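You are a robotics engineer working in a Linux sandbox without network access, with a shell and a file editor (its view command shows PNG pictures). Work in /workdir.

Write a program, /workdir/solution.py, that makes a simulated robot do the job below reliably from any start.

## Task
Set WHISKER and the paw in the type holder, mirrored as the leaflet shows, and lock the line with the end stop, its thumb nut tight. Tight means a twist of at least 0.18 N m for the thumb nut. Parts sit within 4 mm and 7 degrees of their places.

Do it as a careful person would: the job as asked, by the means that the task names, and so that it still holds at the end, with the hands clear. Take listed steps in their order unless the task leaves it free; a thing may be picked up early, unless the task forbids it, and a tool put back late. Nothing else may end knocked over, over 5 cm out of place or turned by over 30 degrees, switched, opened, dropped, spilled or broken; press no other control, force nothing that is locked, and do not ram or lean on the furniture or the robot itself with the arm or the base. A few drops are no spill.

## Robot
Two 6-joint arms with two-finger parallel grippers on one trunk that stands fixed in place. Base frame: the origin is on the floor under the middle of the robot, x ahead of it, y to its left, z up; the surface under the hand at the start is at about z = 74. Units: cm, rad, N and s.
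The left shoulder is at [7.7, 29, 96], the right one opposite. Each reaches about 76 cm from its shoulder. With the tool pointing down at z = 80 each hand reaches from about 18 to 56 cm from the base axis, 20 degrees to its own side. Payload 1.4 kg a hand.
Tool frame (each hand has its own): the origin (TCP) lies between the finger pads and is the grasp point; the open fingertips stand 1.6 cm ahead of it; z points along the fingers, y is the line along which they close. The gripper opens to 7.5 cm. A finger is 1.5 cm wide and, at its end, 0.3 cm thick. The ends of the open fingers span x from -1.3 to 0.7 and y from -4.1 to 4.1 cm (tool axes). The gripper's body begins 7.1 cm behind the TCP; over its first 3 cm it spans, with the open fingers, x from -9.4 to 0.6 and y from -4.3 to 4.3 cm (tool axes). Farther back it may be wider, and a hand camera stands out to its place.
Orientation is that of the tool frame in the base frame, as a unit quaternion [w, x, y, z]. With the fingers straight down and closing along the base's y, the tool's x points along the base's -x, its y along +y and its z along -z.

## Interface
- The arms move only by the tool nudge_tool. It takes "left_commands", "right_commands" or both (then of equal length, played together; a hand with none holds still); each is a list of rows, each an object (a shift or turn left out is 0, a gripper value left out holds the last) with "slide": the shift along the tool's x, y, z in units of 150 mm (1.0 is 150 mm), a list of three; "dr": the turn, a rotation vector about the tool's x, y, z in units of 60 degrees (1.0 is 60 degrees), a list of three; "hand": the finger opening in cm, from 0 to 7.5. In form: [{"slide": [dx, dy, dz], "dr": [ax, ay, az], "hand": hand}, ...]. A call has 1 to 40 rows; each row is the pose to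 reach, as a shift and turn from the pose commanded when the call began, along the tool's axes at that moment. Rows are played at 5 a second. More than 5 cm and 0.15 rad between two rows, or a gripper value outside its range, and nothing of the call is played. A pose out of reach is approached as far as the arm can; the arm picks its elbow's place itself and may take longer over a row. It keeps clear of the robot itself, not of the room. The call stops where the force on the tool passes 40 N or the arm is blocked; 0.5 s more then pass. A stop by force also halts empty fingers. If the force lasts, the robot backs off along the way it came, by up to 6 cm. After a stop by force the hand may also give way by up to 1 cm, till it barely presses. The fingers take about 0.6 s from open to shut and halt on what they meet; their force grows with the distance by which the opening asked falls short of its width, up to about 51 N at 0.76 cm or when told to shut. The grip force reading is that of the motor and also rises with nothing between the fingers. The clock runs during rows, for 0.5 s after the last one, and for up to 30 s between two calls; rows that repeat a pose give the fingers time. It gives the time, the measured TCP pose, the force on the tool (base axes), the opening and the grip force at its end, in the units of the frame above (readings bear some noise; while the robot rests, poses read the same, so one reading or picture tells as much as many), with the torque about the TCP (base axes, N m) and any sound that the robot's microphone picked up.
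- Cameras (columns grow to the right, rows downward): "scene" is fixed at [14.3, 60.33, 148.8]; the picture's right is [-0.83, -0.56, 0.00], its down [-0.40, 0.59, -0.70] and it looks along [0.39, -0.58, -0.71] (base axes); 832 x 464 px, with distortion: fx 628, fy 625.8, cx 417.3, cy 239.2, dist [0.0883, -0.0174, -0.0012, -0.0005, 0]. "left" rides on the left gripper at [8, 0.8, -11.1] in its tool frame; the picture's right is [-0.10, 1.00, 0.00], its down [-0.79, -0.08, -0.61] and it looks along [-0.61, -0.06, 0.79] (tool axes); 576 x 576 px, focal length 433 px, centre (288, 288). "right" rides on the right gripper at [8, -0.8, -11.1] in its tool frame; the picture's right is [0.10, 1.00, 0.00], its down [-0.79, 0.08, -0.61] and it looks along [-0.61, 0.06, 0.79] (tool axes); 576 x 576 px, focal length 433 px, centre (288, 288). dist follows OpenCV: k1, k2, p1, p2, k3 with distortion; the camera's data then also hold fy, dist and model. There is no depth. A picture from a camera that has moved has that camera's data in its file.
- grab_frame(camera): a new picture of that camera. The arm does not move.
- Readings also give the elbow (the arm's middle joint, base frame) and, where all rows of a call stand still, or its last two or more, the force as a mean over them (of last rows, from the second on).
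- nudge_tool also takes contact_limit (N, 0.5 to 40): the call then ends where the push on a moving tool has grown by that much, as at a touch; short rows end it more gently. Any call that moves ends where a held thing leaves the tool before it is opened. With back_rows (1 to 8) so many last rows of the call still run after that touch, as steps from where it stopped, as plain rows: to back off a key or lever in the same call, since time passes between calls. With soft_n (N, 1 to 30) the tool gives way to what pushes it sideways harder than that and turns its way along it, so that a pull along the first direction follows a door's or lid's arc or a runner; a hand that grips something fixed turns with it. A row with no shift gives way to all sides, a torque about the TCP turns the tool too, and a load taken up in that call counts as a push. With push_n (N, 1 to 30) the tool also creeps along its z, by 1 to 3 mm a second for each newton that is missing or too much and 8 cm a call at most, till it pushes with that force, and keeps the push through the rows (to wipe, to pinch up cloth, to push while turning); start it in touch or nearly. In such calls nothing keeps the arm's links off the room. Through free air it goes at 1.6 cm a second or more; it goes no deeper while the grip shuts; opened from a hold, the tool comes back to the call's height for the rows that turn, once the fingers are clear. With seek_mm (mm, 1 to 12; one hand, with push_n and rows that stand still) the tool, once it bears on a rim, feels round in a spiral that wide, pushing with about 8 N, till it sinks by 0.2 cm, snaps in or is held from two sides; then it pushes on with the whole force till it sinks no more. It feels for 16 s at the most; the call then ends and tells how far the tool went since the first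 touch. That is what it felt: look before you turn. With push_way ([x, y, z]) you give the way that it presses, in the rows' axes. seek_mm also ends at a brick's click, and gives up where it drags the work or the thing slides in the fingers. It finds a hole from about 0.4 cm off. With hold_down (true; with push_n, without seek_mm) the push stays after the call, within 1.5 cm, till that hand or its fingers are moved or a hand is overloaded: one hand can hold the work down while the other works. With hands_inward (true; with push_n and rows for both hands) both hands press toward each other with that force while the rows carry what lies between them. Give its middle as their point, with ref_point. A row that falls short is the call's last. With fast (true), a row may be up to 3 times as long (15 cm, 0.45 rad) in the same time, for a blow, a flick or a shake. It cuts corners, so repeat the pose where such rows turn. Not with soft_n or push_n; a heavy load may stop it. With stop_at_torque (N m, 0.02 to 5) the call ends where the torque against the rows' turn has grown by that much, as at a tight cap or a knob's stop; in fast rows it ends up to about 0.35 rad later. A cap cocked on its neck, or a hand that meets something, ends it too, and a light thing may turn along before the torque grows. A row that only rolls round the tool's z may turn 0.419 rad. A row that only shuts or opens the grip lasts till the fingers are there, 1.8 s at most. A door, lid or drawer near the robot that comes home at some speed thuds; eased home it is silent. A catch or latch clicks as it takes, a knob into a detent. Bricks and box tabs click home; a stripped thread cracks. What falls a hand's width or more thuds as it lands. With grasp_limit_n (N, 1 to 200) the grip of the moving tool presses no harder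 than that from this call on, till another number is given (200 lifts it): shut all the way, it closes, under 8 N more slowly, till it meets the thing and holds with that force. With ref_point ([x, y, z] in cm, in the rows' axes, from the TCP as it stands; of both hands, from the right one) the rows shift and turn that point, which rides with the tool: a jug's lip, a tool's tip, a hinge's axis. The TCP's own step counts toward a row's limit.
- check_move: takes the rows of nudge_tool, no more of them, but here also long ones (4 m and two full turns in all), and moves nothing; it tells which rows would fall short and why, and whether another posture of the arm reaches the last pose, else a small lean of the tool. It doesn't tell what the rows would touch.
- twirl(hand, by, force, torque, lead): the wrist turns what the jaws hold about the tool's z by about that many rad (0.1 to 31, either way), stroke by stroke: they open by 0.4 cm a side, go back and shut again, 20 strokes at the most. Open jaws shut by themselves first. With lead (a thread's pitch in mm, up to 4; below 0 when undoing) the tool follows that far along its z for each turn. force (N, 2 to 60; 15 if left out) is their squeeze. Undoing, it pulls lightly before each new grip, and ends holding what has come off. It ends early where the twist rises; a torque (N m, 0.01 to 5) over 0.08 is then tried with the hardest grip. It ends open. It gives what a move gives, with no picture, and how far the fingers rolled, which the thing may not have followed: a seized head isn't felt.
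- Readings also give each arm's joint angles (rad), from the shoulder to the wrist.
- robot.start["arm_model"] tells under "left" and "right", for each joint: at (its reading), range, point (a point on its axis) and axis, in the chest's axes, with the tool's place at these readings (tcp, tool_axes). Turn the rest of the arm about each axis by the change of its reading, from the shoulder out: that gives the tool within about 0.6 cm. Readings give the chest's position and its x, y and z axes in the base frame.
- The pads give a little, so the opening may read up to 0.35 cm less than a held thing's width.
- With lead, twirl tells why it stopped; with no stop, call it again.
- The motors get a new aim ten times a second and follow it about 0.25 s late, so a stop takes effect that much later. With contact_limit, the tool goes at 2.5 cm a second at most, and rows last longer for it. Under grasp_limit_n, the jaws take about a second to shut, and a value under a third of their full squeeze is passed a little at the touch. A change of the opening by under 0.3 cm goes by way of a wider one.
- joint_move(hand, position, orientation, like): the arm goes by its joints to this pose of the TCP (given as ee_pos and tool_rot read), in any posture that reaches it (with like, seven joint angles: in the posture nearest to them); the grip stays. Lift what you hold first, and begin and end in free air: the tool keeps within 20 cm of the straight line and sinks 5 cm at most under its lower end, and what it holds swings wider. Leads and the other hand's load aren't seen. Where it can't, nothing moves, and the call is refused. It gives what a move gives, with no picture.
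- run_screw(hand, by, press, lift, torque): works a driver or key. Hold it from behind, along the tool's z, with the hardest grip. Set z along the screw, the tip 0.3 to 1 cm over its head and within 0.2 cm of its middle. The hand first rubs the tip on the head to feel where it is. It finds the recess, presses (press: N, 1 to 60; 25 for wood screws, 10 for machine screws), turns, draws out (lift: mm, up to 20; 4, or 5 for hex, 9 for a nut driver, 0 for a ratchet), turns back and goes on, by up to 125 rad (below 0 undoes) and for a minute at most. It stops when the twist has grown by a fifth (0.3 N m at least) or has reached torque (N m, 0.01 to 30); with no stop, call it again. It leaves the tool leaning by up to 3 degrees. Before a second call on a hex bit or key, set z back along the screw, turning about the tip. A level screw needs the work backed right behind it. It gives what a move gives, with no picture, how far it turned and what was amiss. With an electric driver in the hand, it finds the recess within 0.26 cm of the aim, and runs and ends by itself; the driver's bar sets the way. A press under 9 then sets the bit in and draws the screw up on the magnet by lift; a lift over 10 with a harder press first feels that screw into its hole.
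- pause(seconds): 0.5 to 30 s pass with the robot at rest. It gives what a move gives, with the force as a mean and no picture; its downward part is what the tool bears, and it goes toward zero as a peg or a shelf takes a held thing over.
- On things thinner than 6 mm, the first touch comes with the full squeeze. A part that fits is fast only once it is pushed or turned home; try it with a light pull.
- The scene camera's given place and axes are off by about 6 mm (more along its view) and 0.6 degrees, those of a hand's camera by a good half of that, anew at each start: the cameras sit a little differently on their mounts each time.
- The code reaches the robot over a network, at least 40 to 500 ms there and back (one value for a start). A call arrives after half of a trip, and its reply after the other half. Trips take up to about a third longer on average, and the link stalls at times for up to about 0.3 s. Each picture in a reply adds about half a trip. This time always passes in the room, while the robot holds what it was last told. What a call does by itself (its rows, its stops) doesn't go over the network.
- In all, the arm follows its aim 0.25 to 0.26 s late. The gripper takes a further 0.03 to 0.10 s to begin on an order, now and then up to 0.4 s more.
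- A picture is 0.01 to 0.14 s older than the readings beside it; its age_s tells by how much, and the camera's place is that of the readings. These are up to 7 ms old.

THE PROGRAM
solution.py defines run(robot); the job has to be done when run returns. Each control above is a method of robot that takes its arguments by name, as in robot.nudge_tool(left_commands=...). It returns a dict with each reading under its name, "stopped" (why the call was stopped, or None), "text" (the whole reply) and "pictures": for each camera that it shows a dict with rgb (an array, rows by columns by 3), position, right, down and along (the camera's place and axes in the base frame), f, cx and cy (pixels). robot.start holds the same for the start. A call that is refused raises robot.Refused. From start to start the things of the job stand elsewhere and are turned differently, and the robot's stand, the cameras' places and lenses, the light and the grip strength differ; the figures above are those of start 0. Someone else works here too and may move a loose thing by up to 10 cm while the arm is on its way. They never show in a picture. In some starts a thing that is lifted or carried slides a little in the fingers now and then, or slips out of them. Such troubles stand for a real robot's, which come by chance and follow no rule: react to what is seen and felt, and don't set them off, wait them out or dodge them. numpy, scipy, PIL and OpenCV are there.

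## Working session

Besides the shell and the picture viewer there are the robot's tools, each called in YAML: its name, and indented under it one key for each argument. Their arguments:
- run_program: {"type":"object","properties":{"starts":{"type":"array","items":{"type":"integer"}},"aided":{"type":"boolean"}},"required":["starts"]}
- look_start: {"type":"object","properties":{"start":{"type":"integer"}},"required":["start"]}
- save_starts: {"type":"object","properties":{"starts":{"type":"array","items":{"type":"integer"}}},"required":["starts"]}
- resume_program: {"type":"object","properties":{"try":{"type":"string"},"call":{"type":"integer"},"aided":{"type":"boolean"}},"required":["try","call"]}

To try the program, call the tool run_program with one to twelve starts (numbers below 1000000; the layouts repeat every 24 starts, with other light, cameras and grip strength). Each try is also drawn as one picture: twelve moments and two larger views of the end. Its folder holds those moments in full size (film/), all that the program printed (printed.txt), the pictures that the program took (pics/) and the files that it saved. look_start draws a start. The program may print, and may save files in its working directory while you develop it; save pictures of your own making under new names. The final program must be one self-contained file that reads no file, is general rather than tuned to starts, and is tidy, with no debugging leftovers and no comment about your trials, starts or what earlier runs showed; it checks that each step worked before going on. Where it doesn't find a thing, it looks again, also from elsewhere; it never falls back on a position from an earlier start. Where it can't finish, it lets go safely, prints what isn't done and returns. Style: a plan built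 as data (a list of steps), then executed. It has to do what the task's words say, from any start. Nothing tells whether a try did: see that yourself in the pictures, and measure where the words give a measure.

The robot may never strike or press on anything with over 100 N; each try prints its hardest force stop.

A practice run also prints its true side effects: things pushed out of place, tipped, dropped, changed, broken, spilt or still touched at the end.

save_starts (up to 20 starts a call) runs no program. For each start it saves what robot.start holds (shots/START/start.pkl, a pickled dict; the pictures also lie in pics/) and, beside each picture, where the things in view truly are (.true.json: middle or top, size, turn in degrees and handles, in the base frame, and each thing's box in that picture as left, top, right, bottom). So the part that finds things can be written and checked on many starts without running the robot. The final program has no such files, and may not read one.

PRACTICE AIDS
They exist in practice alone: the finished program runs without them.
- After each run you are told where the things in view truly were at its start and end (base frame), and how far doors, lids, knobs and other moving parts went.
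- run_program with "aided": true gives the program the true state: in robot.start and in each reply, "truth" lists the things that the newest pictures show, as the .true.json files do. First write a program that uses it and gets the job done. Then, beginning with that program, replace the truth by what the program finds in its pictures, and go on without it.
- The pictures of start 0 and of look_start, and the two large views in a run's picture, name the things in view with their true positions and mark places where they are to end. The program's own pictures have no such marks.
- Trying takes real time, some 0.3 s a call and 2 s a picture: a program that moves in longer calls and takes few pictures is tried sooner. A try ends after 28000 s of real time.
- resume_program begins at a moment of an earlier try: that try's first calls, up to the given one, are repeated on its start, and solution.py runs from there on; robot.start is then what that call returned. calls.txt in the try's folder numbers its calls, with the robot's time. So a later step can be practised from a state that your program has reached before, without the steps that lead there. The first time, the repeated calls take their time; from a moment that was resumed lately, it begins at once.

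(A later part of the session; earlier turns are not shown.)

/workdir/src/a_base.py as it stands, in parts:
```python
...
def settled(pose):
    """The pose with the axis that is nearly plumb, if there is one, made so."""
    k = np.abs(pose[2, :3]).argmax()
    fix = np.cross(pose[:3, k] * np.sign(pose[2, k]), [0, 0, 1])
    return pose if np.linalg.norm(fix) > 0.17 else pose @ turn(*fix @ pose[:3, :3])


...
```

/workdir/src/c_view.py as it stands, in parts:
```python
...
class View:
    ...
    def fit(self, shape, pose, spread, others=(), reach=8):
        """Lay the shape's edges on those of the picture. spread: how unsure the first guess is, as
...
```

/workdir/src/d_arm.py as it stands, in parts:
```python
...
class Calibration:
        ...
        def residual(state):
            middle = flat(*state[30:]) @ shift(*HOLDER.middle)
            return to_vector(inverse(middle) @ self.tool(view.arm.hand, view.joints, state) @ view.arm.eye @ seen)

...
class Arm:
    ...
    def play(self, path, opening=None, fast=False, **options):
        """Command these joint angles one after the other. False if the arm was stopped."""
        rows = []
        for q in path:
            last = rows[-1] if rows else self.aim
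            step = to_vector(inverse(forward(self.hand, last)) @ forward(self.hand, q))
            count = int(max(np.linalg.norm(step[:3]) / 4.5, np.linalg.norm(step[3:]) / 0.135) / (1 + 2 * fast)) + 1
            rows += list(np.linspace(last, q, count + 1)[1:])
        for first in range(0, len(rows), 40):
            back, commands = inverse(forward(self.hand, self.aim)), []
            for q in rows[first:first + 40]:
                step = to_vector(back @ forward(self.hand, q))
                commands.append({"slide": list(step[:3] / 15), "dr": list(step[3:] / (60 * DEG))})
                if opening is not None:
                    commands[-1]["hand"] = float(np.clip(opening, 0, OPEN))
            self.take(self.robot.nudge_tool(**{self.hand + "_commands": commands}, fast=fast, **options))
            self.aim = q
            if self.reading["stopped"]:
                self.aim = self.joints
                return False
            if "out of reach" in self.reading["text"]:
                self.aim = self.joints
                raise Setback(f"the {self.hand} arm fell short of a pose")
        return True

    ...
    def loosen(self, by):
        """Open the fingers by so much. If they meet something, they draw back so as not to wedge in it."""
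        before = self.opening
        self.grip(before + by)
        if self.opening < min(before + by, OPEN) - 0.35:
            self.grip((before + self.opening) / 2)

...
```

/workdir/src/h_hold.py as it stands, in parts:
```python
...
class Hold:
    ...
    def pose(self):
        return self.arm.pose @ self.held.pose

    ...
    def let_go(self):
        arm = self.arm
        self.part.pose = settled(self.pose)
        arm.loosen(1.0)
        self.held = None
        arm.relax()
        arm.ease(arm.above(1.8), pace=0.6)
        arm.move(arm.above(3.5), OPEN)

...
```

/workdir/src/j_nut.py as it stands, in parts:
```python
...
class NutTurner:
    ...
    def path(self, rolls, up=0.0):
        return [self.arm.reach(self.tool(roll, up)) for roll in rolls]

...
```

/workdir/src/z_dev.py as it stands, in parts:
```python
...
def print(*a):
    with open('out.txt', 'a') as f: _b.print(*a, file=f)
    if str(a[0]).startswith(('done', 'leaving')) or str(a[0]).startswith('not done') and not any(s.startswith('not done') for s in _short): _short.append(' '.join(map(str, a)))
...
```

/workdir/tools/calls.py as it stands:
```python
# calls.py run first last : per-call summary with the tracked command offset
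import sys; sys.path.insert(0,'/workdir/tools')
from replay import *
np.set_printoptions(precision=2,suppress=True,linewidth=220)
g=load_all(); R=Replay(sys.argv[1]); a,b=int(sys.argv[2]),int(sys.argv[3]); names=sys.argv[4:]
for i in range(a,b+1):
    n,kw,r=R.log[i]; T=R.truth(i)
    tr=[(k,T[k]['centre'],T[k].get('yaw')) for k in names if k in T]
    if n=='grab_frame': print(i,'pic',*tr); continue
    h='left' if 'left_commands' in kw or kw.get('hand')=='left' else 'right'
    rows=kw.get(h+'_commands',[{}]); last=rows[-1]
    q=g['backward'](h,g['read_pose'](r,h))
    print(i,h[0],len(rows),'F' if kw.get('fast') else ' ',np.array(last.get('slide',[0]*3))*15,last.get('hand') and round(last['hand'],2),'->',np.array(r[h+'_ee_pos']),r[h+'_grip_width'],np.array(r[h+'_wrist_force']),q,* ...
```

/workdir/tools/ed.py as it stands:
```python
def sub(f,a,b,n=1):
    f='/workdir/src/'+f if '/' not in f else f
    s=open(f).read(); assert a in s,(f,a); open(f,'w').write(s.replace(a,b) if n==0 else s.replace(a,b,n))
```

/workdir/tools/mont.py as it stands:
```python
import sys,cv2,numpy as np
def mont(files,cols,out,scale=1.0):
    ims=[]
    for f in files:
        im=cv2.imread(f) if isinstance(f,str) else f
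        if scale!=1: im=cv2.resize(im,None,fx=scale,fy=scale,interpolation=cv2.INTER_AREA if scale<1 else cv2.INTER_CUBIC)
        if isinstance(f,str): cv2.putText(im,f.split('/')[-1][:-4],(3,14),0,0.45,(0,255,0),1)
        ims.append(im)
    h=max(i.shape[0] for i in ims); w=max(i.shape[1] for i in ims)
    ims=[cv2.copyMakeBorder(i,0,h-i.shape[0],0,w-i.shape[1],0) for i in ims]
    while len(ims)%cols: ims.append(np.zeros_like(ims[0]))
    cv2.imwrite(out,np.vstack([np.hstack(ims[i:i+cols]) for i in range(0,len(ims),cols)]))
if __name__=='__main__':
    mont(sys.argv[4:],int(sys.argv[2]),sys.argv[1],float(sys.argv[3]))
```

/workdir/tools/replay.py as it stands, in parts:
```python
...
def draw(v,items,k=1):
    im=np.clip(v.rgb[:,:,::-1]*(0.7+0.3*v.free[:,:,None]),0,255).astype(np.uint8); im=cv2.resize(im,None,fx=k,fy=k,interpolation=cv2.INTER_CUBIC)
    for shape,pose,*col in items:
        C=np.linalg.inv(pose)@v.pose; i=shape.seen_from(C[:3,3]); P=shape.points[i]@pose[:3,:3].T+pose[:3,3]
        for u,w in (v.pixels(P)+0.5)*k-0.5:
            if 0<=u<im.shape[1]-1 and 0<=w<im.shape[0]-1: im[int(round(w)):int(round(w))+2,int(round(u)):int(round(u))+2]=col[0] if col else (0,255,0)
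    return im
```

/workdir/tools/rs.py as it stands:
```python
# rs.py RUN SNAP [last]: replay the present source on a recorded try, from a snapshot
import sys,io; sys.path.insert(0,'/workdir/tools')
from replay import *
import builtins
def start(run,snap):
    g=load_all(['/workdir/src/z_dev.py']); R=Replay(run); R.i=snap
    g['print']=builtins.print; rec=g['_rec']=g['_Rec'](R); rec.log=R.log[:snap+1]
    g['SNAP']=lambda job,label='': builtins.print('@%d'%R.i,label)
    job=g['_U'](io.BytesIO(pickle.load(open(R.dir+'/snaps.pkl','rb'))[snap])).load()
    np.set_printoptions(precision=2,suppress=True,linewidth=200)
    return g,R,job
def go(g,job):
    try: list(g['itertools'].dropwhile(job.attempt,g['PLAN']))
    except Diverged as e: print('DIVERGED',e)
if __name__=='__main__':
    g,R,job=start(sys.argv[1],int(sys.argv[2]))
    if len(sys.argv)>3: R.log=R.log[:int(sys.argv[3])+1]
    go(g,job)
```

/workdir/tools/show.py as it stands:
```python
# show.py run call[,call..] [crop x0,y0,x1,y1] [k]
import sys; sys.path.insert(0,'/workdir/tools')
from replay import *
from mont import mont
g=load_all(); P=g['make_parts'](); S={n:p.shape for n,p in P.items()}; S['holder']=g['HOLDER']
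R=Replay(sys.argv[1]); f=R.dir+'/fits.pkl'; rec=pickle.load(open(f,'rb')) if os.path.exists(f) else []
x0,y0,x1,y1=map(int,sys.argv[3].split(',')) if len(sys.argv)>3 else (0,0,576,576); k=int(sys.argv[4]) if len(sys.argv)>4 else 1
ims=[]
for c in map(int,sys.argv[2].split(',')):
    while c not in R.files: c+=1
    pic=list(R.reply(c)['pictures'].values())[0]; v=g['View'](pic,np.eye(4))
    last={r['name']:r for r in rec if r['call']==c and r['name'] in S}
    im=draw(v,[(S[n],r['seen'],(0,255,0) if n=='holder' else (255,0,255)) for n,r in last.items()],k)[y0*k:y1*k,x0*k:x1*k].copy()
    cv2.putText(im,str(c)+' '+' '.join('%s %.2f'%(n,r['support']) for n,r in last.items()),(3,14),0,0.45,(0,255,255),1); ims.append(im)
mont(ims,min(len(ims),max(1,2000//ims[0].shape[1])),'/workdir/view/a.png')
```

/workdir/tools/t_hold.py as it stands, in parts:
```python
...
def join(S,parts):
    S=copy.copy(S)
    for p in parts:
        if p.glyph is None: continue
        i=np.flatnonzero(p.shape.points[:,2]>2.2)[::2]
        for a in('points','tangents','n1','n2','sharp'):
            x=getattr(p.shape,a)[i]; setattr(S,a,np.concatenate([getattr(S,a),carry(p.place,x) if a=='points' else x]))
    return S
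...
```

```bash
cd /workdir; cat src/g_plan.py
```

```text
# ---------------------------------------------------------------------------------- choosing moves

LEAD = 1.0
EASY_REACH, TRAIL = 48.0, 16.3


@dataclass(eq=False)
class Grasp:
    """A way to hold a part: the tool's pose in the part's frame, the width between the fingers, how far
    they are askew, whether the part can be set in the holder like that, how awkward it is, and the poses
    in which the part can be put down with it."""
    arm: Arm
    part: Part
    pose: np.ndarray
    width: float
    skew: float
    final: bool
    cost: float
    rests: tuple = (np.eye(4),)

    @cached_property
    def kind(self):
        return self.part.name, self.arm.hand, *self.pose[:3, [0, 2]].round(2).ravel()

    def hovering(self, pose):
        """The tool's pose when the part is raised from this pose to where it is carried."""
        return shift(z=TABLE + HOVER - self.part.floor(pose)) @ pose @ self.pose


def finger_span(pose, top):
    """How far along x a pad in this pose reaches at the least and the most below that height."""
    points = carry(pose, FINGER_POINTS[np.abs(FINGER_POINTS[:, 1]) < 1e-6])
    xs = points[points[:, 2] < top, 0]
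    return xs.min(), xs.max()


def pinch(tilt, tips):
    """The tool's pose with its fingertips at this height and the ends of its pads about the z axis."""
    pose = pointing(0, tilt)
    pose = shift(z=tips - carry(pose, FINGER_LINE)[:, 2].min()) @ pose
    return shift(-np.mean(finger_span(pose, tips + 0.65))) @ pose


def grasps(arms, part):
    """The grasps from above. On a type that is to be set, the pads stay behind its leading side. To reach
    far, the hand tilts steeply and comes askew, so that the part turns as the fingers shut."""
    tips = {"end stop": 0.75, "thumb nut": 0.6}.get(part.name, 1.15)
    skews = (0, -15, 15, -30, 30) if part.alike else (0,)
    ways = [(tilt, 0) for tilt in (0, 15, 30, -15)] + list(itertools.product((42, 50), skews))
    for quarter, (tilt, skew) in itertools.product(range(4 if part.alike else 1), ways):
        length, width = part.size[1::-1] if quarter % 2 else part.size[:2]
        final = quarter % 2 == 0 and (tilt <= 30 if part.alike else tilt == 0)
        pose = pinch(tilt * DEG, tips)
        if part.glyph is not None and final:
            low, high = finger_span(pose, RELIEF)
            pose = shift(min(0, length / 2 - 0.12 - high) if quarter == 0 else max(0, 0.12 - length / 2 - low)) @ pose
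        if abs(carry(pose, FINGER_LINE[2:4])[:, 0].mean()) < length / 2 - 0.05:
            back = max(length / 2 - 1.3, 0) * (tilt == 50)
            pose = turn(z=quarter * np.pi / 2) @ shift(-back) @ turn(z=skew * DEG) @ pose
            span = width * np.cos(skew * DEG) + length * np.sin(abs(skew) * DEG)
            cost = (tilt / 20) ** 2 + 0.3 * (tilt < 0) + abs(skew) / 8
            for arm in arms:
                yield Grasp(arm, part, pose, span, skew * DEG, final, cost)


def fallen_grasps(arms, part, pose):
    """The grasps from above on a part that has fallen and lies like this. With the two steepest ones,
    the hand can tilt over by a right angle and put it down on the next side."""
    def deep(extent):
        return max(extent / 2 - 0.4, 0.45)

    for side in CUBE:
        if side[2] @ pose[2] < 0.45 or part.alike == 0 and side[1, 2]:
            continue
        length, width, height = np.abs(side[:3, :3]) @ np.ptp(part.shape.corners, axis=0)
        rest = part.resting(side)
        ways = [(pinch(tilt * DEG, tips), 0, tilt / 20 + (tips > deep(height)), (rest,))
                for tilt in (0, 20) for tips in (deep(height), height - 0.6)]
        ways += [(turn(z=skew * DEG) @ pinch(45 * DEG, deep(height)), skew * DEG, 4 + abs(skew) / 8, (rest,))
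                 for skew in ((0, -15, 15, -30, 30) if part.alike else (0,))]
        for tilt in (49 * DEG, -41 * DEG):
            tool, sign = pinch(tilt, deep(height)), np.sign(tilt)
            ahead = length / 2 - deep(length) - (sign * carry(tool, FINGER_LINE)[:, 0]).max()
            ways.append((shift(sign * ahead) @ tool, 0, 4, (rest, part.resting(turn(y=sign * np.pi / 2) @ side))))
        for (tool, skew, cost, rests), arm in itertools.product(ways, arms):
            span = width * np.cos(skew) + length * np.sin(abs(skew))
            yield Grasp(arm, part, inverse(rest) @ tool, span, skew, False, cost, rests)


def aliases(part, pose):
    """The poses that are the same as this one for a part of that symmetry."""
    count = part.alike or 12
    return [pose @ turn(z=2 * np.pi * k / count) for k in range(count)]


def stretch(q):
    """How awkward a posture is: with a straight elbow the arm is hard to steer."""
    tight = np.maximum(0.35 - np.minimum(q - LOWEST, HIGHEST - q), 0).sum()
    return 3 * tight + 0.15 * abs(q[5]) + (max(1.05 - q[2], 0) / 0.2) ** 2


def spot_of(pose):
    """Where a pose is on the bench, as a complex number."""
    return complex(*pose[:2, 3])


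class Planner:
    """Finds out how a part gets into the holder: at once, or by way of a spot where it is gripped anew;
    and how the holder gets to where the arms reach it well."""

    def __init__(self, bench):
        self.bench = bench
        self.rng = np.random.default_rng(0)
        self.mishaps = collections.Counter()

    def effort(self, grasp, pose, things, spare):
        """How awkward the grasp is on a part in this pose, with the fingers opened by spare; inf if it won't do."""
        tool = pose @ grasp.pose
        high = grasp.arm.solve(grasp.hovering(pose), 0.09) if tool[2, 2] < -0.55 else None
        if high is None or grasp.arm.solve(tool, 0.09) is None:
            return np.inf
        room = self.bench.room(tool, grasp.width + spare, things)
        if room < 0.15:
            return np.inf
        cramped = 3 * max(0.8 - room, 0) + 2 * self.bench.overhang(tool)
        return grasp.cost + stretch(high) + cramped + 0.6 * self.mishaps[grasp.kind] ** 2

    def takes(self, part, ways, pose):
        """The grasps that work on the part when it stands loose in this pose, as (effort, grasp, alias)."""
        holder = self.bench.holder
        if self.bench.aloft(part, pose):
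            holder = shift(z=-0.6) @ holder  # the fingertips may touch the rails
        else:
            pose = shift(z=TABLE - part.floor(pose)) @ pose
        things = [*self.bench.loose(part), (self.bench.landmark, holder)]
        options = [(self.effort(grasp, alias, things, 1.2), grasp, alias)
                   for grasp in ways for alias in aliases(part, pose)]
        return sorted((option for option in options if option[0] < np.inf), key=lambda option: option[0])

    def sets(self, part, ways, holder, things):
        """The grasps with which the part can be set in the holder, as (effort, grasp, place)."""
        places = [part.place] if part.alike else aliases(part, part.place)
        options = [(grasp.cost + max(self.effort(grasp, holder @ shift(-back) @ place, things, 1.0)
                                     for back in (-1.0, LEAD)), grasp, place)
                   for grasp in ways if grasp.final for place in places]
        return sorted((option for option in options if option[0] < np.inf), key=lambda option: option[0])

    def free_spots(self, part, course):
        """Poses in which the part could be put down on the mat, clear of all else, in random order."""
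        things = self.bench.loose(part) + [(HOLDER, pose) for pose in course[::-3] + course[:1]]
        for _ in range(1500):
            x, y = self.rng.uniform(self.bench.mat[::2] + 2, self.bench.mat[1::2] - 2)
            if all(shape.distance(carry(inverse(place), [(x, y, TABLE + 0.5)])) > 2.6 + part.size[0] / 2
                   for shape, place in things):
                yield flat(x, y, self.rng.uniform(-np.pi, np.pi))

    def route(self, part, course=None):
        """The part's next move, as (grasp, pose to take it in, where to put it, whether that is its place).
        With the holder's course given, it is a move out of its way."""
        bench, best, route = self.bench, np.inf, None
        ways = list(grasps(bench.arms, part))
        takes = self.takes(part, ways, part.pose)
        sets = self.sets(part, ways, course[-1], []) if course else self.sets(part, ways, bench.holder, bench.loose(part))
        if not takes or not sets:
            raise Setback(f"no arm can bring the {part.name} to its place")
        for (first, grasp, alias), (last, same, place) in itertools.product(takes, () if course else sets):
            if grasp is same and first + last < best:
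                best, route = first + last, (grasp, alias, place, True)
        firsts = {grasp: (effort, alias) for effort, grasp, alias in takes[:8][::-1]}
        lasts = {grasp: effort for effort, grasp, _ in sets[::-1] if effort < sets[0][0] + 2}
        least = takes[0][0] + sets[0][0] + 4
        for count, spot in enumerate(self.free_spots(part, course or [bench.holder])):
            if best < least + 0.5 + 0.04 * count:
                break
            onward = [effort + lasts[grasp] for effort, grasp, _ in self.takes(part, lasts, spot)]
            for effort, grasp, alias in self.takes(part, firsts, spot) if onward else ():
                total = firsts[grasp][0] + effort + min(onward) + 4 + 0.02 * apart(spot, part.pose)
                if total < best:
                    best, route = total, (grasp, firsts[grasp][1], alias, False)
        if route is None:
            raise Setback(f"there is no room to grip the {part.name} anew")
        print('route',part.name,'%.1f'%best,'n',count,route[0].arm.hand,'tilt %.0f'%(np.arccos(-route[0].pose[2,2])/DEG),'skew %.0f'%(route[0].skew/DEG),'q %.0f'%(np.arctan2(route[0].pose[0,1],route[0].pose[1,1])/DEG),part.pose[:2,3],route[3] or route[2][:2,3]) #D
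        return route

    def righting(self, part):
        """A fallen part's next move, like that of route: upright, else onto its side, else to where that can be done."""
        bench, best, route = self.bench, np.inf, None

        def onward(pose):
            if lean_of(pose) < 0.1:
                return min([6] + [option[0] for option in self.takes(part, finals, pose)])
            ways = [grasp for grasp in fallen_grasps(bench.arms, part, pose) if lean_of(grasp.rests[-1]) < lean_of(pose) - 1]
            return min([np.inf] + [option[0] for option in self.takes(part, ways, pose)])

        finals = [grasp for grasp in grasps(bench.arms, part) if grasp.final]
        things = [*bench.loose(part), (bench.landmark, bench.holder)]
        takes = self.takes(part, list(fallen_grasps(bench.arms, part, part.pose)), part.pose)
        for quarters in range(3):
            options = [(*take, rest) for take in takes for rest in take[1].rests if round(lean_of(rest) / (90 * DEG)) == quarters]
            for count, spot in enumerate(self.free_spots(part, [bench.holder]) if options else ()):
                if count > 500 or best < options[0][0] + 5 + 0.05 * count:
                    break
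                for first, grasp, alias, rest in options[:4]:
                    total = first + self.effort(grasp, spot @ rest, things, 1.2) + 0.02 * apart(spot, part.pose)
                    total += onward(spot @ rest) if total < best else 0
                    if total < best:
                        best, route = total, (grasp, alias, spot @ rest, False)
            if route is not None:
                print('righting',part.name,'%.1f'%best,'n',count,route[0].arm.hand,'lean %.0f -> %.0f'%(lean_of(part.pose)/DEG,lean_of(route[2])/DEG),'tilt %.0f'%(np.arccos(-(route[1]@route[0].pose)[2,2])/DEG),'skew %.0f'%(route[0].skew/DEG),part.pose[:2,3],route[2][:2,3]) #D
                return route
        raise Setback(f"no arm can stand the {part.name} up")

    def resting_spot(self, part, grasp):
        """A handy pose in which to put down a part that is held like this."""
        options = [option for spot in itertools.islice(self.free_spots(part, [self.bench.holder]), 80)
                   for option in self.takes(part, [grasp], spot @ grasp.rests[0])[:1]]
        if not options:
            raise Setback(f"there is no room to put the {part.name} down")
        return min(options, key=lambda option: option[0] + 0.05 * apart(option[2], grasp.arm.pose))[2]

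    def strain(self, stud, axis):
        """By how many cm the empty places lie beyond easy reach, with the holder's stud there and its x that way."""
        worst = 0
        for part in self.bench.missing:
            place, least = stud + (part.place[0, 3] - STUD_X) * axis, np.inf
            for arm, sign in itertools.product(self.bench.arms, (1, -1)):
                span = place - complex(*arm.shoulder[:2])
                heading = sign * axis if part.alike else span / abs(span)
                wrist = span + WRIST_TO_TCP[0] * heading
                least = np.minimum(least, np.where(np.abs(np.angle(heading / wrist)) < 1.75, np.abs(wrist), np.inf))
            worst = np.maximum(worst, least - EASY_REACH)
        return worst

    def course(self):
        """If the holder lies too far: the arm that is to tow it by its stud, its poses on the way and the
        parts that stand there. It trails behind like a cart."""
        bench, rng = self.bench, np.random.default_rng(0)
        start, axes = spot_of(bench.holder @ shift(STUD_X)), [np.full(6000, np.exp(1j * yaw_of(bench.holder)))]
        strain = self.strain(start, axes[0][0])
        if strain < 2.5:
            return None
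        end, bend = rng.normal(size=(2, 6000, 2)) @ [1, 1j] * rng.uniform(3, 16, 6000)
        t = np.linspace(0, 1, 25)[:, None]
        studs = start + t * end + t * (1 - t) * bend
        for step in np.diff(studs, axis=0):
            axes.append(axes[-1] * np.exp(-1j * (step / axes[-1]).imag / TRAIL))
        axes = np.array(axes)
        middles = studs - STUD_X * axes
        blocked = {}
        for part in bench.missing:
            if part.pose is not None:
                local = (spot_of(part.pose) - middles) / axes
                gap = np.maximum(np.abs(local.real) - 9.7, np.abs(local.imag) - 3.4)
                blocked[part] = gap.min(0) < np.minimum(2.0 + part.size[0] / 2, gap[0] - 0.3)
        corners = middles + axes * np.array([9.7 + 3.4j, 9.7 - 3.4j, -9.7 + 3.4j, -9.7 - 3.4j])[:, None, None]
        x0, x1, y0, y1 = bench.mat
        off_mat = np.max([x0 - corners.real, corners.real - x1, y0 - corners.imag, corners.imag - y1], axis=(0, 1))
        spans = np.array([np.abs(studs - complex(*arm.shoulder[:2])).max(0) for arm in bench.arms])
        left = self.strain(studs[-1], axes[-1])
        cost = (0.12 * np.abs(np.diff(studs, axis=0)).sum(0) + 2.2 * sum(blocked.values()) + 3 * left
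                + 10 * np.maximum(off_mat.max(0) - np.maximum(off_mat[0], 1), 0) + 2 * np.maximum(spans.min(0) - 61, 0))
        k = cost.argmin()
        if left[k] > strain - 1.5:
            return None
        poses = [flat(middle.real, middle.imag, np.angle(axis)) for middle, axis in zip(middles[:, k], axes[:, k])]
        print('course strain %.1f -> %.1f cost %.1f'%(strain,left[k],cost[k]),np.round(studs[[0,12,-1],k],1),'yaw %.0f %.0f'%(yaw_of(poses[0])/DEG,yaw_of(poses[-1])/DEG),'span %.0f'%spans[:,k].min(),[p.name for p in blocked if blocked[p][k]]) #D
        return bench.arms[spans[:, k].argmin()], poses, [part for part in blocked if blocked[part][k]]
```

```bash
cd /workdir; python3 tools/calls.py 044_start79 403 424 | cut -c1-170; sed -n 9,22p runs/044_start79/out.txt | cut -c1-200;  sed -n 199,216p runs/044_start79/out.txt | cut -c1-200; python3 tools/calls.py 044_start79 455 470 | cut -c1-170
```

```text
403 pic
404 l 11 F [ 0.13 -0.04  0.3 ] None -> [38.91 24.77 77.63] 1.75 [-0.2  0.5  0.6] [0.15 0.45 2.14 0.29 1.57 0.04] 
405 pic
406 l 17 F [-2.11  0.09  0.47] None -> [39.81 24.7  77.65] 1.75 [-4.   0.9  2.5] [0.15 0.51 2.05 0.38 1.57 0.04] 
407 pic
408 l 1   [0. 0. 0.] 2.75 -> [39.71 24.57 77.65] 2.75 [-1.6  0.2  0.9] [0.15 0.51 2.05 0.38 1.56 0.04] 
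409 l 2   [-0.34 -0.   -0.18] None -> [41.59 24.3  78.44] 2.75 [-5.6  1.1  1.6] [0.15 0.52 1.98 0.4  1.56 0.04] 
410 l 3   [-2.89 -0.14 -4.54] None -> [43.1  24.13 81.74] 2.75 [ 0.4  0.3 -3.6] [0.15 0.5  1.86 0.55 1.56 0.04] 
411 l 1   [0 0 0] None -> [42.86 24.11 81.83] 2.75 [-0.2  0.5  0.7] [0.15 0.49 1.86 0.56 1.56 0.04] 
412 l 6   [-0.77 -0.37 -6.74] None -> [42.55 24.05 88.8 ] 2.75 [-7.8  2.4 -1.5] [0.15 0.57 1.46 1.09 1.56 0.03] 
413 pic
414 l 12   [ 2.98 -7.25  5.82] None -> [37.75 17.79 82.22] 2.75 [ 6.4 -0.7 -0.9] [ 0.35  0.42  1.94  0.71  1.31 -1.08] 
415 l 13 F [1.35 0.17 4.54] None -> [38.01 17.28 78.08] 2.75 [-2.6  1.3  0.2] [ 0.36  0.5   2.03  0.51  1.3  -1.12] 
416 l 16 F [0.56 0.06 1.9 ] None -> [38.23 17.23 76.05] 2.75 [-0.8  0.4  0.2] [ 0.36  0.56  2.03  0.44  1.3  -1.12] 
417 l 11 F [0.17 0.02 0.58] None -> [38.19 17.21 75.59] 2.75 [-1.9  2.3  1. ] [ 0.36  0.57  2.03  0.43  1.3  -1.12] 
418 l 9 F [-0.12  0.16 -0.31] None -> [38.3  17.21 75.64] 2.75 [0.7 1.4 0.4] [ 0.36  0.58  2.03  0.43  1.3  -1.12] 
419 l 1   [0. 0. 0.] 3.75 -> [38.31 17.24 75.64] 3.76 [ 0.7 -0.2  0.1] [ 0.36  0.58  2.03  0.43  1.3  -1.12] 
420 l 2   [ 0.01  0.12 -0.06] None -> [38.3  17.21 75.64] 3.76 [-1.4 -0.3 -0.7] [ 0.36  0.58  2.03  0.43  1.3  -1.12] 
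421 l 11 F [-0.55 -0.07 -1.73] None -> [38.47 17.2  77.45] 3.76 [ 0.1  0.  -1.1] [ 0.36  0.53  2.01  0.5   1.3  -1.12] 
422 l 2   [-1.03  0.04 -3.38] 7.5 -> [38.53 17.11 80.2 ] 7.45 [-0.1 -0.1 -2.3] [ 0.36  0.46  1.98  0.59  1.3  -1.12] 
423 pic
424 l 2   [0.12 0.09 0.76] None -> [38.24 17.18 80.2 ] 7.45 [-0.7 -0.4 -0.3] [ 0.36  0.47  1.97  0.61  1.3  -1.12] 
@30 set the W type t=72
@36 fetch W t=77
course strain 14.0 -> 0.0 cost 1.7 [48.6+25.3j 40. +26.5j 34.3+26.4j] yaw 2 -1 span 43 []
  tow tilt 0 opening 0.54 [-0.01  0.    0.2 ]
  towed 0.54 [ 0.16 -0.02  0.  ]
  holder off plan [ 0.44 -0.31 -0.05]
@52 fetch W t=111
route W 4.8 n 6 left tilt 0 skew 0 q -90 [40.86 33.14] [43.25 18.07]
  near W 0.92 1.00 [-0.73 -1.33  0.31] 2.1 z 74.31
  near W 0.90 1.00 [ 0.13  0.13 -0.13] 0.0 z 74.18
  down [ 0.06 -0.03  0.13] q2 1.91
   hold 0.93 0.61 [ 0.02  0.16 -0.07] 1.7
  put 0.6 [ 0.15 -0.04  0.13]
  near W 0.98 1.00 [-0.07 -0.15  0.07] -0.8 z 74.24
@423 set the R type t=740
@430 fetch R t=749
   fallen [('0.87', 0), ('0.32', 180), ('0.32', 180), ('0.31', 90), ('0.31', 180)]
  study R [39.8  25.75 74.  ] 3.2 3 0.87 2.70 lean 0 [40.5  25.81 76.48]
  END R 0.89 [-0.38 -0.01  0.02] [-0.7   0.22 -0.07]
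  END R 0.85 [-0.43  0.05  0.05] [0.08 0.85 0.53]
  END R 0.88 [-0.31 -0.03 -0.02] [-0.13  1.04 -0.37]
@446 set the paw type t=781
@446 fetch paw t=781
route paw 4.9 n 10 right tilt 0 skew 0 q 90 [36.84 -9.13] [36.85 -2.15]
  near paw 0.92 1.00 [-1.01  0.08  1.22] -0.2 z 75.22
  near paw 0.97 1.00 [-0.18 -0.04  0.2 ] -0.1 z 75.42
  down [-0.12 -0.02  0.09] q2 1.77
   hold 0.94 0.64 [ 0.02 -0.02 -0.04] 1.5
  put 0.6 [0.12 0.06 1.3 ]
  near paw 0.85 1.00 [0.26 0.02 0.1 ] 0.3 z 75.54
@467 fetch paw t=824
route paw 0.4 n 0 left tilt 0 skew 0 q 0 [36.92 -2.34] True
455 r 11 F [ 0.07  0.06 -1.59] None -> [36.82 -8.65 78.14] 1.96 [ 0.   0.1 -1.6] [0.51 0.67 1.76 0.68 1.58 0.98] 
456 r 2   [-0.19  0.24 -4.29] None -> [36.95 -8.68 81.62] 1.96 [ 0.4 -0.6 -2. ] [0.51 0.6  1.71 0.8  1.58 0.98] 
457 pic
458 r 26   [2.84 6.87 1.27] None -> [37.76 -1.64 82.19] 1.96 [-4.8 -5.7 -0.5] [ 0.82  0.67  1.57  0.85  1.55 -1.56] 
459 pic
460 r 14 F [0.16 0.29 4.7 ] None -> [37.55 -1.32 77.03] 1.96 [ 1.5 -0.8  0.7] [ 0.83  0.77  1.62  0.72  1.54 -1.6 ] 
461 r 16 F [0.04 0.13 1.96] None -> [37.63 -1.27 76.82] 1.96 [-1.7 -1.7  7.3] [ 0.83  0.78  1.62  0.71  1.55 -1.6 ] 
462 r 9 F [-0.   -0.24 -1.92] None -> [37.67 -1.3  76.97] 1.96 [-1.9 -1.9 -0.1] [ 0.83  0.77  1.62  0.71  1.56 -1.59] 
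463 r 1   [0. 0. 0.] 2.96 -> [37.7  -1.32 76.96] 2.96 [-1.3 -0.2 -0.7] [ 0.83  0.77  1.62  0.7   1.56 -1.6 ] 
464 r 2   [ 0.09 -0.   -0.15] None -> [37.71 -1.3  76.99] 2.96 [ 0.7  0.7 -0.7] [ 0.83  0.77  1.62  0.71  1.56 -1.6 ] 
465 r 11 F [-0.04 -0.17 -1.84] None -> [37.73 -1.24 78.79] 2.96 [ 0.5  1.  -1. ] [ 0.83  0.73  1.6   0.76  1.55 -1.6 ] 
466 r 2   [-0.07 -0.26 -3.51] 7.5 -> [37.82 -1.29 81.09] 7.5 [ 0.4  0.  -2.6] [ 0.83  0.7   1.56  0.85  1.55 -1.6 ] 
467 pic
468 r 36   [ 14.89  38.18 -17.3 ] None -> [ 24.52 -40.67  97.72] 7.5 [ 3.6 -1.5  2.4] [-0.52 -0.11  1.93  1.26  1.57  0.  ] 
469 l 38   [  6.93 -43.14  16.15] 7.5 -> [35.32 -2.02 83.06] 7.45 [-5.   7.8 -0.2] [ 0.92  0.8   1.31  1.06  1.54 -1.31] 
470 pic
```

```bash
cd /workdir; sed -n 266,285p runs/044_start79/out.txt | cut -c1-200; python3 tools/calls.py 044_start79 554 570 | cut -c1-170;  python3 tools/show.py 044_start79 556,558,560,562,569 100,60,480,400 1
```

```text
@562 set the end stop over the stud t=1007
@569 fetch end stop t=1014
  on holder end stop 0.89 [-6.74  0.01  1.3  -0.01  0.01 -0.  ]
  END end stop 0.91 [0.   0.02 0.06] [-0.67 -0.06 -0.08]
@573 put the thumb nut on the stud t=1030
@573 fetch thumb nut t=1030
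route thumb nut 7.0 n 15 left tilt 15 skew 0 q 0 [59.   31.32] [44.1 15.9]
  near thumb nut 0.88 1.00 [-0.16  2.07  0.02] 0.0 z 74.02
  near thumb nut 0.79 1.00 [-0.02 -0.23  0.06] -0.0 z 74.08
  down [-0.32 -0.04 -0.14] q2 0.95
  down [0.1  0.13 0.05] q2 0.92
   hold 0.92 0.64 [ 0.23 -0.05 -0.14] 0.8
  put 0.6 [ 0.24 -0.11 -0.07]
  near thumb nut 0.87 1.00 [-0.25 -0.07  0.16] -0.0 z 74.10
@595 fetch thumb nut t=1069
route thumb nut 0.0 n 0 left tilt 0 skew 0 q 0 [44.12 15.78] True
  near thumb nut 0.92 1.00 [-0.14  0.12  0.02] -0.0 z 74.02
  near thumb nut 0.93 1.00 [ 0.17 -0.06  0.  ] -0.0 z 74.02
  down [ 0.13 -0.04  0.3 ] q2 1.42
  down [ 0.13 -0.12 -0.05] q2 1.42
554 pic
555 l 15 F [-0.01 -0.03  1.56] None -> [34.93 25.13 79.55] 1.77 [-1.3  0.6  0.5] [0.15 0.48 2.01 0.65 1.56 0.05] 
556 pic
557 l 18 F [-0.02 -0.01  1.95] None -> [34.83 25.18 78.85] 1.79 [-0.7  0.2  8.5] [0.15 0.49 2.02 0.63 1.56 0.05] 
558 pic
559 l 17 F [-0.26  0.    0.4 ] None -> [35.23 25.08 77.95] 1.79 [-0.1 -0.3  4.2] [0.16 0.75 1.71 0.94 1.56 0.04] 
560 pic
561 l 16 F [-0.19 -0.    0.72] None -> [35.29 25.06 77.9 ] 1.79 [0.  1.3 7.2] [0.16 0.77 1.69 0.96 1.56 0.04] 
562 pic
563 l 2   [ 0.37  0.03 -1.74] None -> [35.23 25.15 78.01] 1.79 [ 0.4 -1.5  0.5] [0.15 0.77 1.69 0.97 1.56 0.04] 
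564 l 1   [0. 0. 0.] 2.59 -> [35.23 25.2  78.03] 2.58 [-0.6  0.  -1. ] [0.15 0.77 1.69 0.97 1.56 0.04] 
565 l 2   [ 1.48  0.15 -4.86] None -> [35.43 25.19 82.21] 2.58 [-0.5 -0.4 -1.9] [0.15 0.68 1.65 1.09 1.56 0.04] 
566 l 1   [0 0 0] None -> [35.11 25.2  82.39] 2.58 [ 0.  -0.3 -0.8] [0.15 0.67 1.65 1.1  1.56 0.04] 
567 l 1   [0. 0. 0.] 7.5 -> [35.15 25.16 82.37] 7.46 [-2.4 -0.3  1. ] [0.15 0.68 1.65 1.1  1.56 0.04] 
568 l 4   [-4.93 -0.39 -7.91] None -> [42.06 24.15 87.28] 7.46 [ 0.6 -0.5 -1.7] [0.15 0.61 1.46 1.1  1.56 0.03] 
569 pic
570 l 3   [ 4.09 -0.11  0.02] None -> [38.02 24.65 88.12] 7.46 [ 6.8 -0.2 -0.5] [0.16 0.46 1.66 1.06 1.56 0.03] 
```

View /workdir/view/a.png

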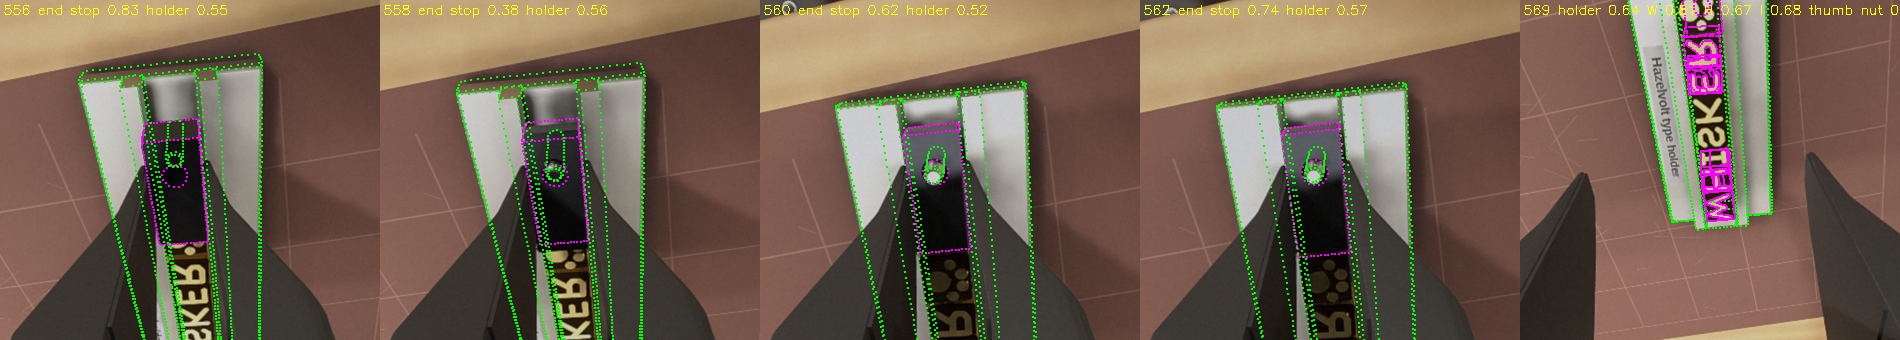

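```bash
cd /workdir; python3 - <<'E'
import sys; sys.path.insert(0,'tools')
from ed import sub
sub('src/d_arm.py','''        rows = []
        for q in path:
            last''','''        rows, moving = [], np.any(np.array(path) != self.aim)
        for q in path:
            last''')
sub('src/d_arm.py','''            if "out of reach" in self.reading["text"]:''','''            if moving and "out of reach" in self.reading["text"]:''')
sub('src/h_hold.py','''        self.part.pose = settled(self.pose)
        arm.loosen(1.0)
        self.held = None
''','''        self.part.pose, self.held = settled(self.pose), None
        arm.loosen(1.0)
''')
E
cat > tools/t_chi.py <<'E'
import sys,io,re; sys.path.insert(0,'/workdir/tools')
from rs import *
g,R,job=start(sys.argv[1],0); R.log=R.log[:int(sys.argv[2])+1]
C=g['Calibration']; u0=C.update; s0=C.see_holder; chis=[]
def up(self,residual,noise):
    now=residual(self.state); slope=np.array([residual(self.state+1e-4*s)-now for s in np.eye(33)]).T/1e-4
    chis.append((round(float(now@np.linalg.inv(slope@self.cov@slope.T+noise)@now),1),now*[1,1,1,57,57,57])); return u0(self,residual,noise)
def sh(self,view,fit):
    chis.clear(); ok=s0(self,view,fit); print('  cal',R.i,view.call,view.arm.hand,'%.2f %.1f %.2f'%(fit.support,fit.marks,fit.shown),ok,[c[0] for c in chis],chis[0][1],self.state[30:]); return ok
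C.update=up; C.see_holder=sh
p=g['print']; g['print']=lambda *a: p(*a) if str(a[0]).startswith(('set','vote','   no')) else None
go(g,job)
E
python3 tools/t_chi.py 044_start79 60
```

```text
@0 look the bench over
  cal 14 10 left 0.82 4.1 1.00 True [1.0] [ 0.46  0.39 -0.76 -0.87  1.36 -0.01] [55.58 23.23 -0.01]
  cal 16 16 left 0.75 4.4 0.98 True [10.4] [ 0.4  -0.26 -0.68 -2.83 -1.14  0.27] [55.51 23.63 -0.01]
  cal 18 18 left 0.76 4.8 0.87 True [6.2] [ 0.27  0.35  0.56  1.44 -0.03  0.3 ] [55.72 23.71  0.  ]
  cal 20 20 left 0.78 4.1 0.88 True [5.1] [ 0.59  0.02  0.42  0.35 -0.01  0.17] [55.79 23.78  0.01]
  cal 22 22 left 0.75 5.3 0.87 True [8.6] [ 0.29  0.16 -0.08  2.07 -1.4  -0.43] [55.92 23.62  0.01]
  cal 25 25 right 0.60 1.9 1.00 True [43.8, 15.9] [ 1.18  4.77 -1.08  3.83 -0.08 -2.46] [56.56 27.41 -0.01]
  cal 27 27 right 0.73 3.1 1.00 False [76.8, 58.8] [-0.31 -1.49  1.24  5.83 -2.49 -1.69] [56.56 27.41 -0.01]
   no holder 0.73 3.11 1.00
vote 0.55 mat [31.75 65.25 -8.   36.5 ] missing []
@27 set the W type
@27 fetch W
  cal 30 30 left 0.72 4.5 0.87 True [27.9] [-0.74 -3.78  0.16 -0.76  0.13  1.11] [56.22 25.59  0.03]
set the W type: the holder isn't where it was
@30 set the W type
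  cal 36 36 left 0.71 5.3 0.85 True [2.2] [ 0.06 -0.3   0.22  0.16 -0.2   0.39] [56.23 25.49  0.03]
@36 fetch W
  cal 38 38 left 0.68 6.3 1.00 True [6.8] [-0.06 -0.27 -0.25 -1.72 -0.23  0.11] [56.16 25.5   0.04]
  cal 40 40 left 0.69 5.0 0.51 True [1.5] [-0.1   0.04  0.24 -0.31 -0.13  0.27] [56.18 25.49  0.04]
  cal 52 52 left 0.73 6.1 0.75 True [2.3] [ 0.45 -0.29  0.05  1.07  0.72 -2.67] [42.36 25.94 -0.07]
@52 fetch W
DIVERGED call 61 nudge_tool
```

```bash
cd /workdir; python3 - <<'E'
import sys,io,re; sys.path.insert(0,'/workdir/tools')
from rs import *
from mont import mont
g,R,job=start('044_start79',0); R.log=R.log[:31]
C=g['Calibration']; s0=C.see_holder; ims=[]
def sh(self,view,fit):
    if view.call in (25,27,30): ims.append(draw(view,[(g['HOLDER'],fit.pose)],1)); print(view.call,view.joints, view.pose[:3,3], g['to_vector'](fit.pose))
    return s0(self,view,fit)
C.see_holder=sh; g['print']=lambda *a:None
go(g,job); mont(ims,3,'/workdir/view/a.png')
E
ls shots | head -30; python3 - <<'E'
import json,glob
for f in glob.glob('/workdir/shots/7/pics/*scene*.true.json')+glob.glob('/workdir/shots/79/pics/*scene*.true.json'):
    T=json.load(open(f)); T=T if isinstance(T,list) else list(T.values())[0]
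    print([ (t['name'],t['centre'],t.get('yaw')) for t in T if 'holder' in t['name']])
E
```

```text
@0 look the bench over
25 [0.82 0.91 1.   0.5  1.57 0.  ] [38.43  3.65 91.9 ] [57.07 28.53 72.93  0.07 -0.   -0.04]
27 [0.82 0.88 0.7  0.97 1.55 0.01] [ 35.47   0.78 102.74] [56.33 26.13 75.25  0.1  -0.04 -0.04]
@27 set the W type
@27 fetch W
30 [ 0.05  0.87  1.19  1.1   1.55 -0.02] [40.37 29.36 94.76] [55.79 23.61 74.16 -0.01  0.    0.01]
@30 set the W type
DIVERGED call 31 nudge_tool
0
1
10
11
12
13
14
15
16
17
18
19
2
20
21
22
23
3
4
5
6
7
8
9Traceback (most recent call last):
  File "<stdin>", line 4, in <module>
TypeError: 'float' object is not iterable
```

View /workdir/view/a.png

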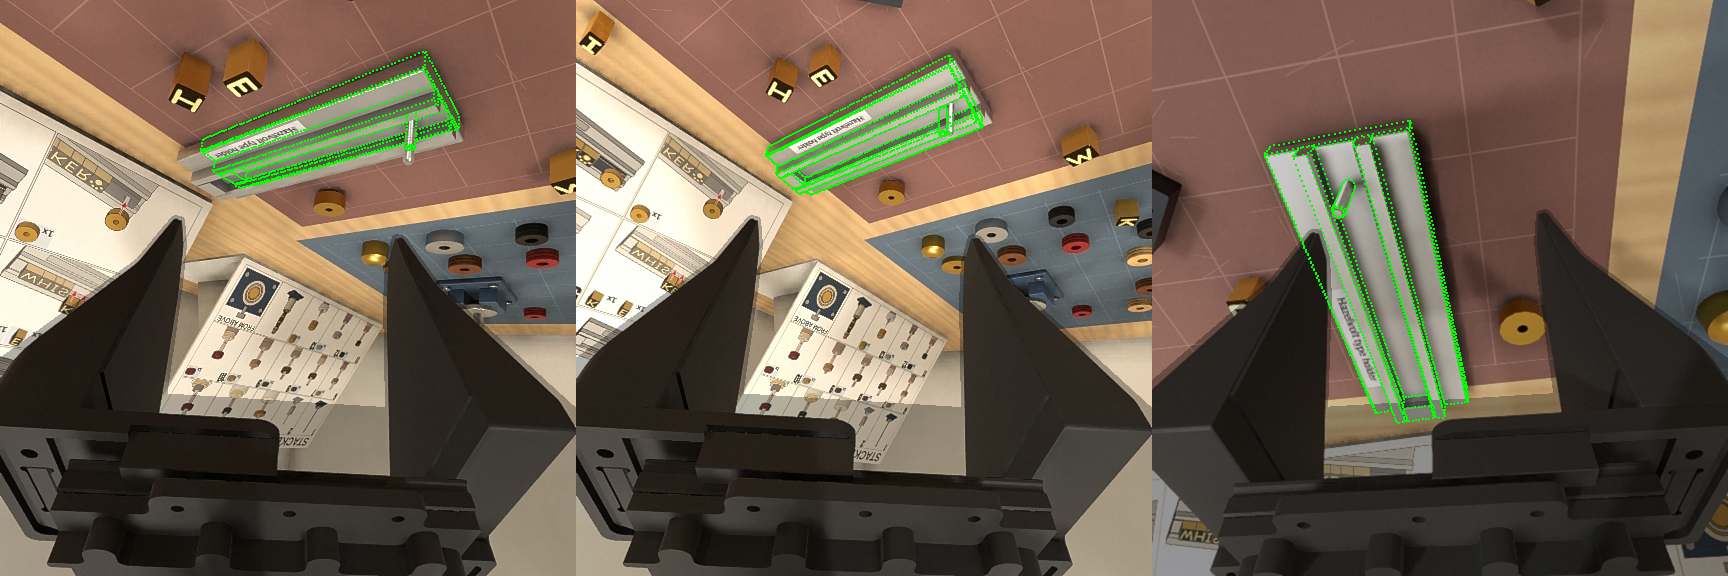

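```bash
cd /workdir; cat > tools/t_surv.py <<'E'
import sys,io,re; sys.path.insert(0,'/workdir/tools')
from rs import *
from multiprocessing import Pool
def one(name):
    last=[int(m.group(1)) for l in open(f'/workdir/runs/{name}/out.txt') for m in [re.match(r'@(\d+) set the W',l)] if m][0]
    g,R,job=start(name,0); R.log=R.log[:last+1]; out=[name]
    g['print']=lambda *a:None; g['SNAP']=lambda *a:None
    C=g['Calibration']; u0=C.update; chis=[]; B=g['Bench']; s0=B.spot_holder
    def up(self,residual,noise):
        now=residual(self.state); slope=np.array([residual(self.state+1e-4*s)-now for s in np.eye(33)]).T/1e-4
        chis.append(round(float(now@np.linalg.inv(slope@self.cov@slope.T+noise)@now))); return u0(self,residual,noise)
    def sp(self,view,others=()):
        chis.clear(); prior=self.holder
        wide=g['fit_holder'](view,prior,doubt=2.0)
        f=s0(self,view,others)
        if f is None or max(chis)>18 or wide.merit>f.merit+0.04: out.append('[%d%s %s %s wide %.2f/%.1f]'%(view.call,view.arm.hand[0],'%.2f/%.1f'%(f.support,f.marks) if f else None,chis,wide.support,wide.marks))
        return f
    C.update=up; B.spot_holder=sp
    try: list(g['itertools'].dropwhile(job.attempt,g['PLAN']))
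    except Diverged as e: out.append('' if R.i>last else 'div%d'%R.i)
    return ' '.join(out)
if __name__=='__main__':
    for s in Pool(2).imap(one,[os.path.basename(d) for p in sys.argv[1:] for d in sorted(glob.glob('/workdir/runs/'+p+'*'))]): print(s,flush=True)
E
OMP_NUM_THREADS=1 OPENBLAS_NUM_THREADS=1 timeout 560 python3 tools/t_surv.py 044 041 040 2>&1 | tail -30
```

```text
  File "/workdir/src/e_find.py", line 97, in fit_holder
    scores = lengthwise(view, poses, shape, others, slides) - 0.01 * np.sum(tries ** 2, 1)[:, None]
             ~~~~~~~~~~^^^^^^^^^^^^^^^^^^^^^^^^^^^^^^^^^^^^
  File "/workdir/src/e_find.py", line 73, in lengthwise
    step = np.maximum(-side * greyer[:, 260 + 193 * side + slides], 0)
                              ~~~~~~^^^^^^^^^^^^^^^^^^^^^^^^^^^^^^
IndexError: index 521 is out of bounds for axis 1 with size 521

During handling of the above exception, another exception occurred:

Traceback (most recent call last):
  File "/workdir/tools/t_surv.py", line 19, in one
    try: list(g['itertools'].dropwhile(job.attempt,g['PLAN']))
         ~~~~^^^^^^^^^^^^^^^^^^^^^^^^^^^^^^^^^^^^^^^^^^^^^^^^^
  File "/workdir/src/k_job.py", line 150, in attempt
    TROUBLE(trouble) #D
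    ~~~~~~~^^^^^^^^^
  File "/workdir/src/z_dev.py", line 65, in TROUBLE
    if not isinstance(t, Setback): raise _Bug()
                                   ^^^^^^^^^^^^
sol._Bug
```

```bash
cd /workdir; pkill -f t_surv; python3 - <<'E'
import sys; sys.path.insert(0,'tools')
from ed import sub
sub('tools/t_surv.py','''        wide=g['fit_holder'](view,prior,doubt=2.0)
''','''        fh=g['fit_holder']; first=fh(view,prior); ray=g['carry'](first.pose,g['HOLDER'].middle)-view.pose[:3,3]
        wide=max([fh(view,g['shift'](*k*ray)@first.pose) for k in (-0.08,0.08)],key=lambda f:f.merit) if first.merit<0.8 else first
''')
sub('tools/t_surv.py','''    except Diverged as e:''','''    except BaseException as e:''')
E
OMP_NUM_THREADS=1 OPENBLAS_NUM_THREADS=1 timeout 570 python3 tools/t_surv.py 044 041 040 2>&1 | tail -30
```

```text
044_start73 [20l 0.81/2.0 [21] wide 0.81/2.0] [27r None [] wide 0.78/1.0] 
044_start74 [16l 0.75/1.1 [10] wide 0.81/2.1] [18l 0.78/1.4 [29, 4] wide 0.78/1.4] [23r 0.84/2.9 [28] wide 0.84/2.9] [25r 0.76/2.1 [21] wide 0.76/2.1] 
044_start75 [20l 0.76/2.2 [36, 16] wide 0.76/2.2] [22l 0.84/1.6 [22] wide 0.44/0.8] 
044_start76 [12l 0.83/2.4 [20] wide 0.83/2.4] [20l 0.74/1.9 [33, 5] wide 0.74/1.9] [22l 0.81/1.5 [27] wide 0.43/1.0] [29r None [34, 31] wide 0.75/1.5] 
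044_start77 [25r None [] wide 0.34/0.4] [27r None [] wide 0.30/0.6] 
044_start78 [22l 0.70/1.4 [26] wide 0.70/1.4] [25r 0.68/1.8 [19] wide 0.48/1.2] [27r 0.80/1.4 [19] wide 0.80/1.4] 
044_start79 [25r 0.60/1.9 [44, 16] wide 0.46/0.9] [27r None [77, 59] wide 0.73/3.1] 
044_start80 [22l 0.67/1.5 [21] wide 0.67/1.5] [25r 0.79/1.4 [47, 26] wide 0.79/1.4] 
044_start81 [16l 0.82/1.9 [24] wide 0.82/1.9] 
044_start82 [27r 0.67/1.2 [36, 13] wide 0.64/1.4] 
041_start64 [20l 0.79/1.4 [40, 9] wide 0.79/1.4] [22l 0.82/6.7 [22] wide 0.82/6.7] 
041_start66 [16l 0.85/1.1 [19] wide 0.85/1.1] [20l 0.79/1.8 [39, 4] wide 0.79/1.8] 
041_start67 [25r 0.71/2.0 [11] wide 0.81/1.8] [29r 0.77/1.2 [60, 12] wide 0.77/1.2] [31r 0.82/4.5 [55, 17] wide 0.52/0.6] 
041_start68 [20l None [] wide 0.80/0.9] [25r 0.77/1.6 [36, 23] wide 0.77/1.6] [27r 0.80/1.1 [20] wide 0.80/1.1] [29r None [] wide 0.81/1.0] 
041_start69 [25r 0.83/3.2 [24] wide 0.83/3.2] [27r 0.78/4.7 [19] wide 0.78/4.7] [29r 0.76/1.5 [45, 7] wide 0.76/1.5] [31r 0.80/5.8 [42, 9] wide 0.45/1.1] 
041_start70 [20l 0.69/1.5 [56, 26] wide 0.69/1.5] [22l 0.64/2.1 [25] wide 0.63/2.4] [25r 0.65/2.5 [12] wide 0.77/1.4] [27r 0.73/1.5 [43, 21] wide 0.71/1.5] 
041_start71 
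041_start72 [18l 0.77/2.2 [21] wide 0.77/2.2] [20l 0.68/2.0 [24] wide 0.69/2.0] 
040_start60 [20l 0.81/1.9 [19] wide 0.81/1.9] [22l 0.77/1.5 [23] wide 0.77/1.5] [29r 0.73/1.2 [43, 6] wide 0.73/1.2] [31r 0.80/4.1 [41, 26] wide 0.46/0.8] 
040_start61 [25r 0.68/2.9 [13] wide 0.80/1.8] [27r 0.74/1.9 [22] wide 0.74/1.9] 
040_start62 [20l 0.73/1.8 [19] wide 0.73/1.8] [25r 0.76/1.0 [32, 16] wide 0.72/1.9] [27r 0.72/2.2 [45, 13] wide 0.72/2.2] 
040_start63 [16l None [] wide 0.79/1.4] [18l None [] wide 0.43/0.7] [21r 0.82/1.5 [19] wide 0.82/1.5] [23r 0.79/2.3 [19] wide 0.79/2.3] 
040_start64 [20l 0.80/1.4 [42, 9] wide 0.80/1.4] [22l 0.82/6.7 [24] wide 0.82/6.7] 
040_start65 [10l 0.81/2.2 [23] wide 0.81/2.2] [29r 0.69/1.5 [44, 24] wide 0.69/1.5] 
```

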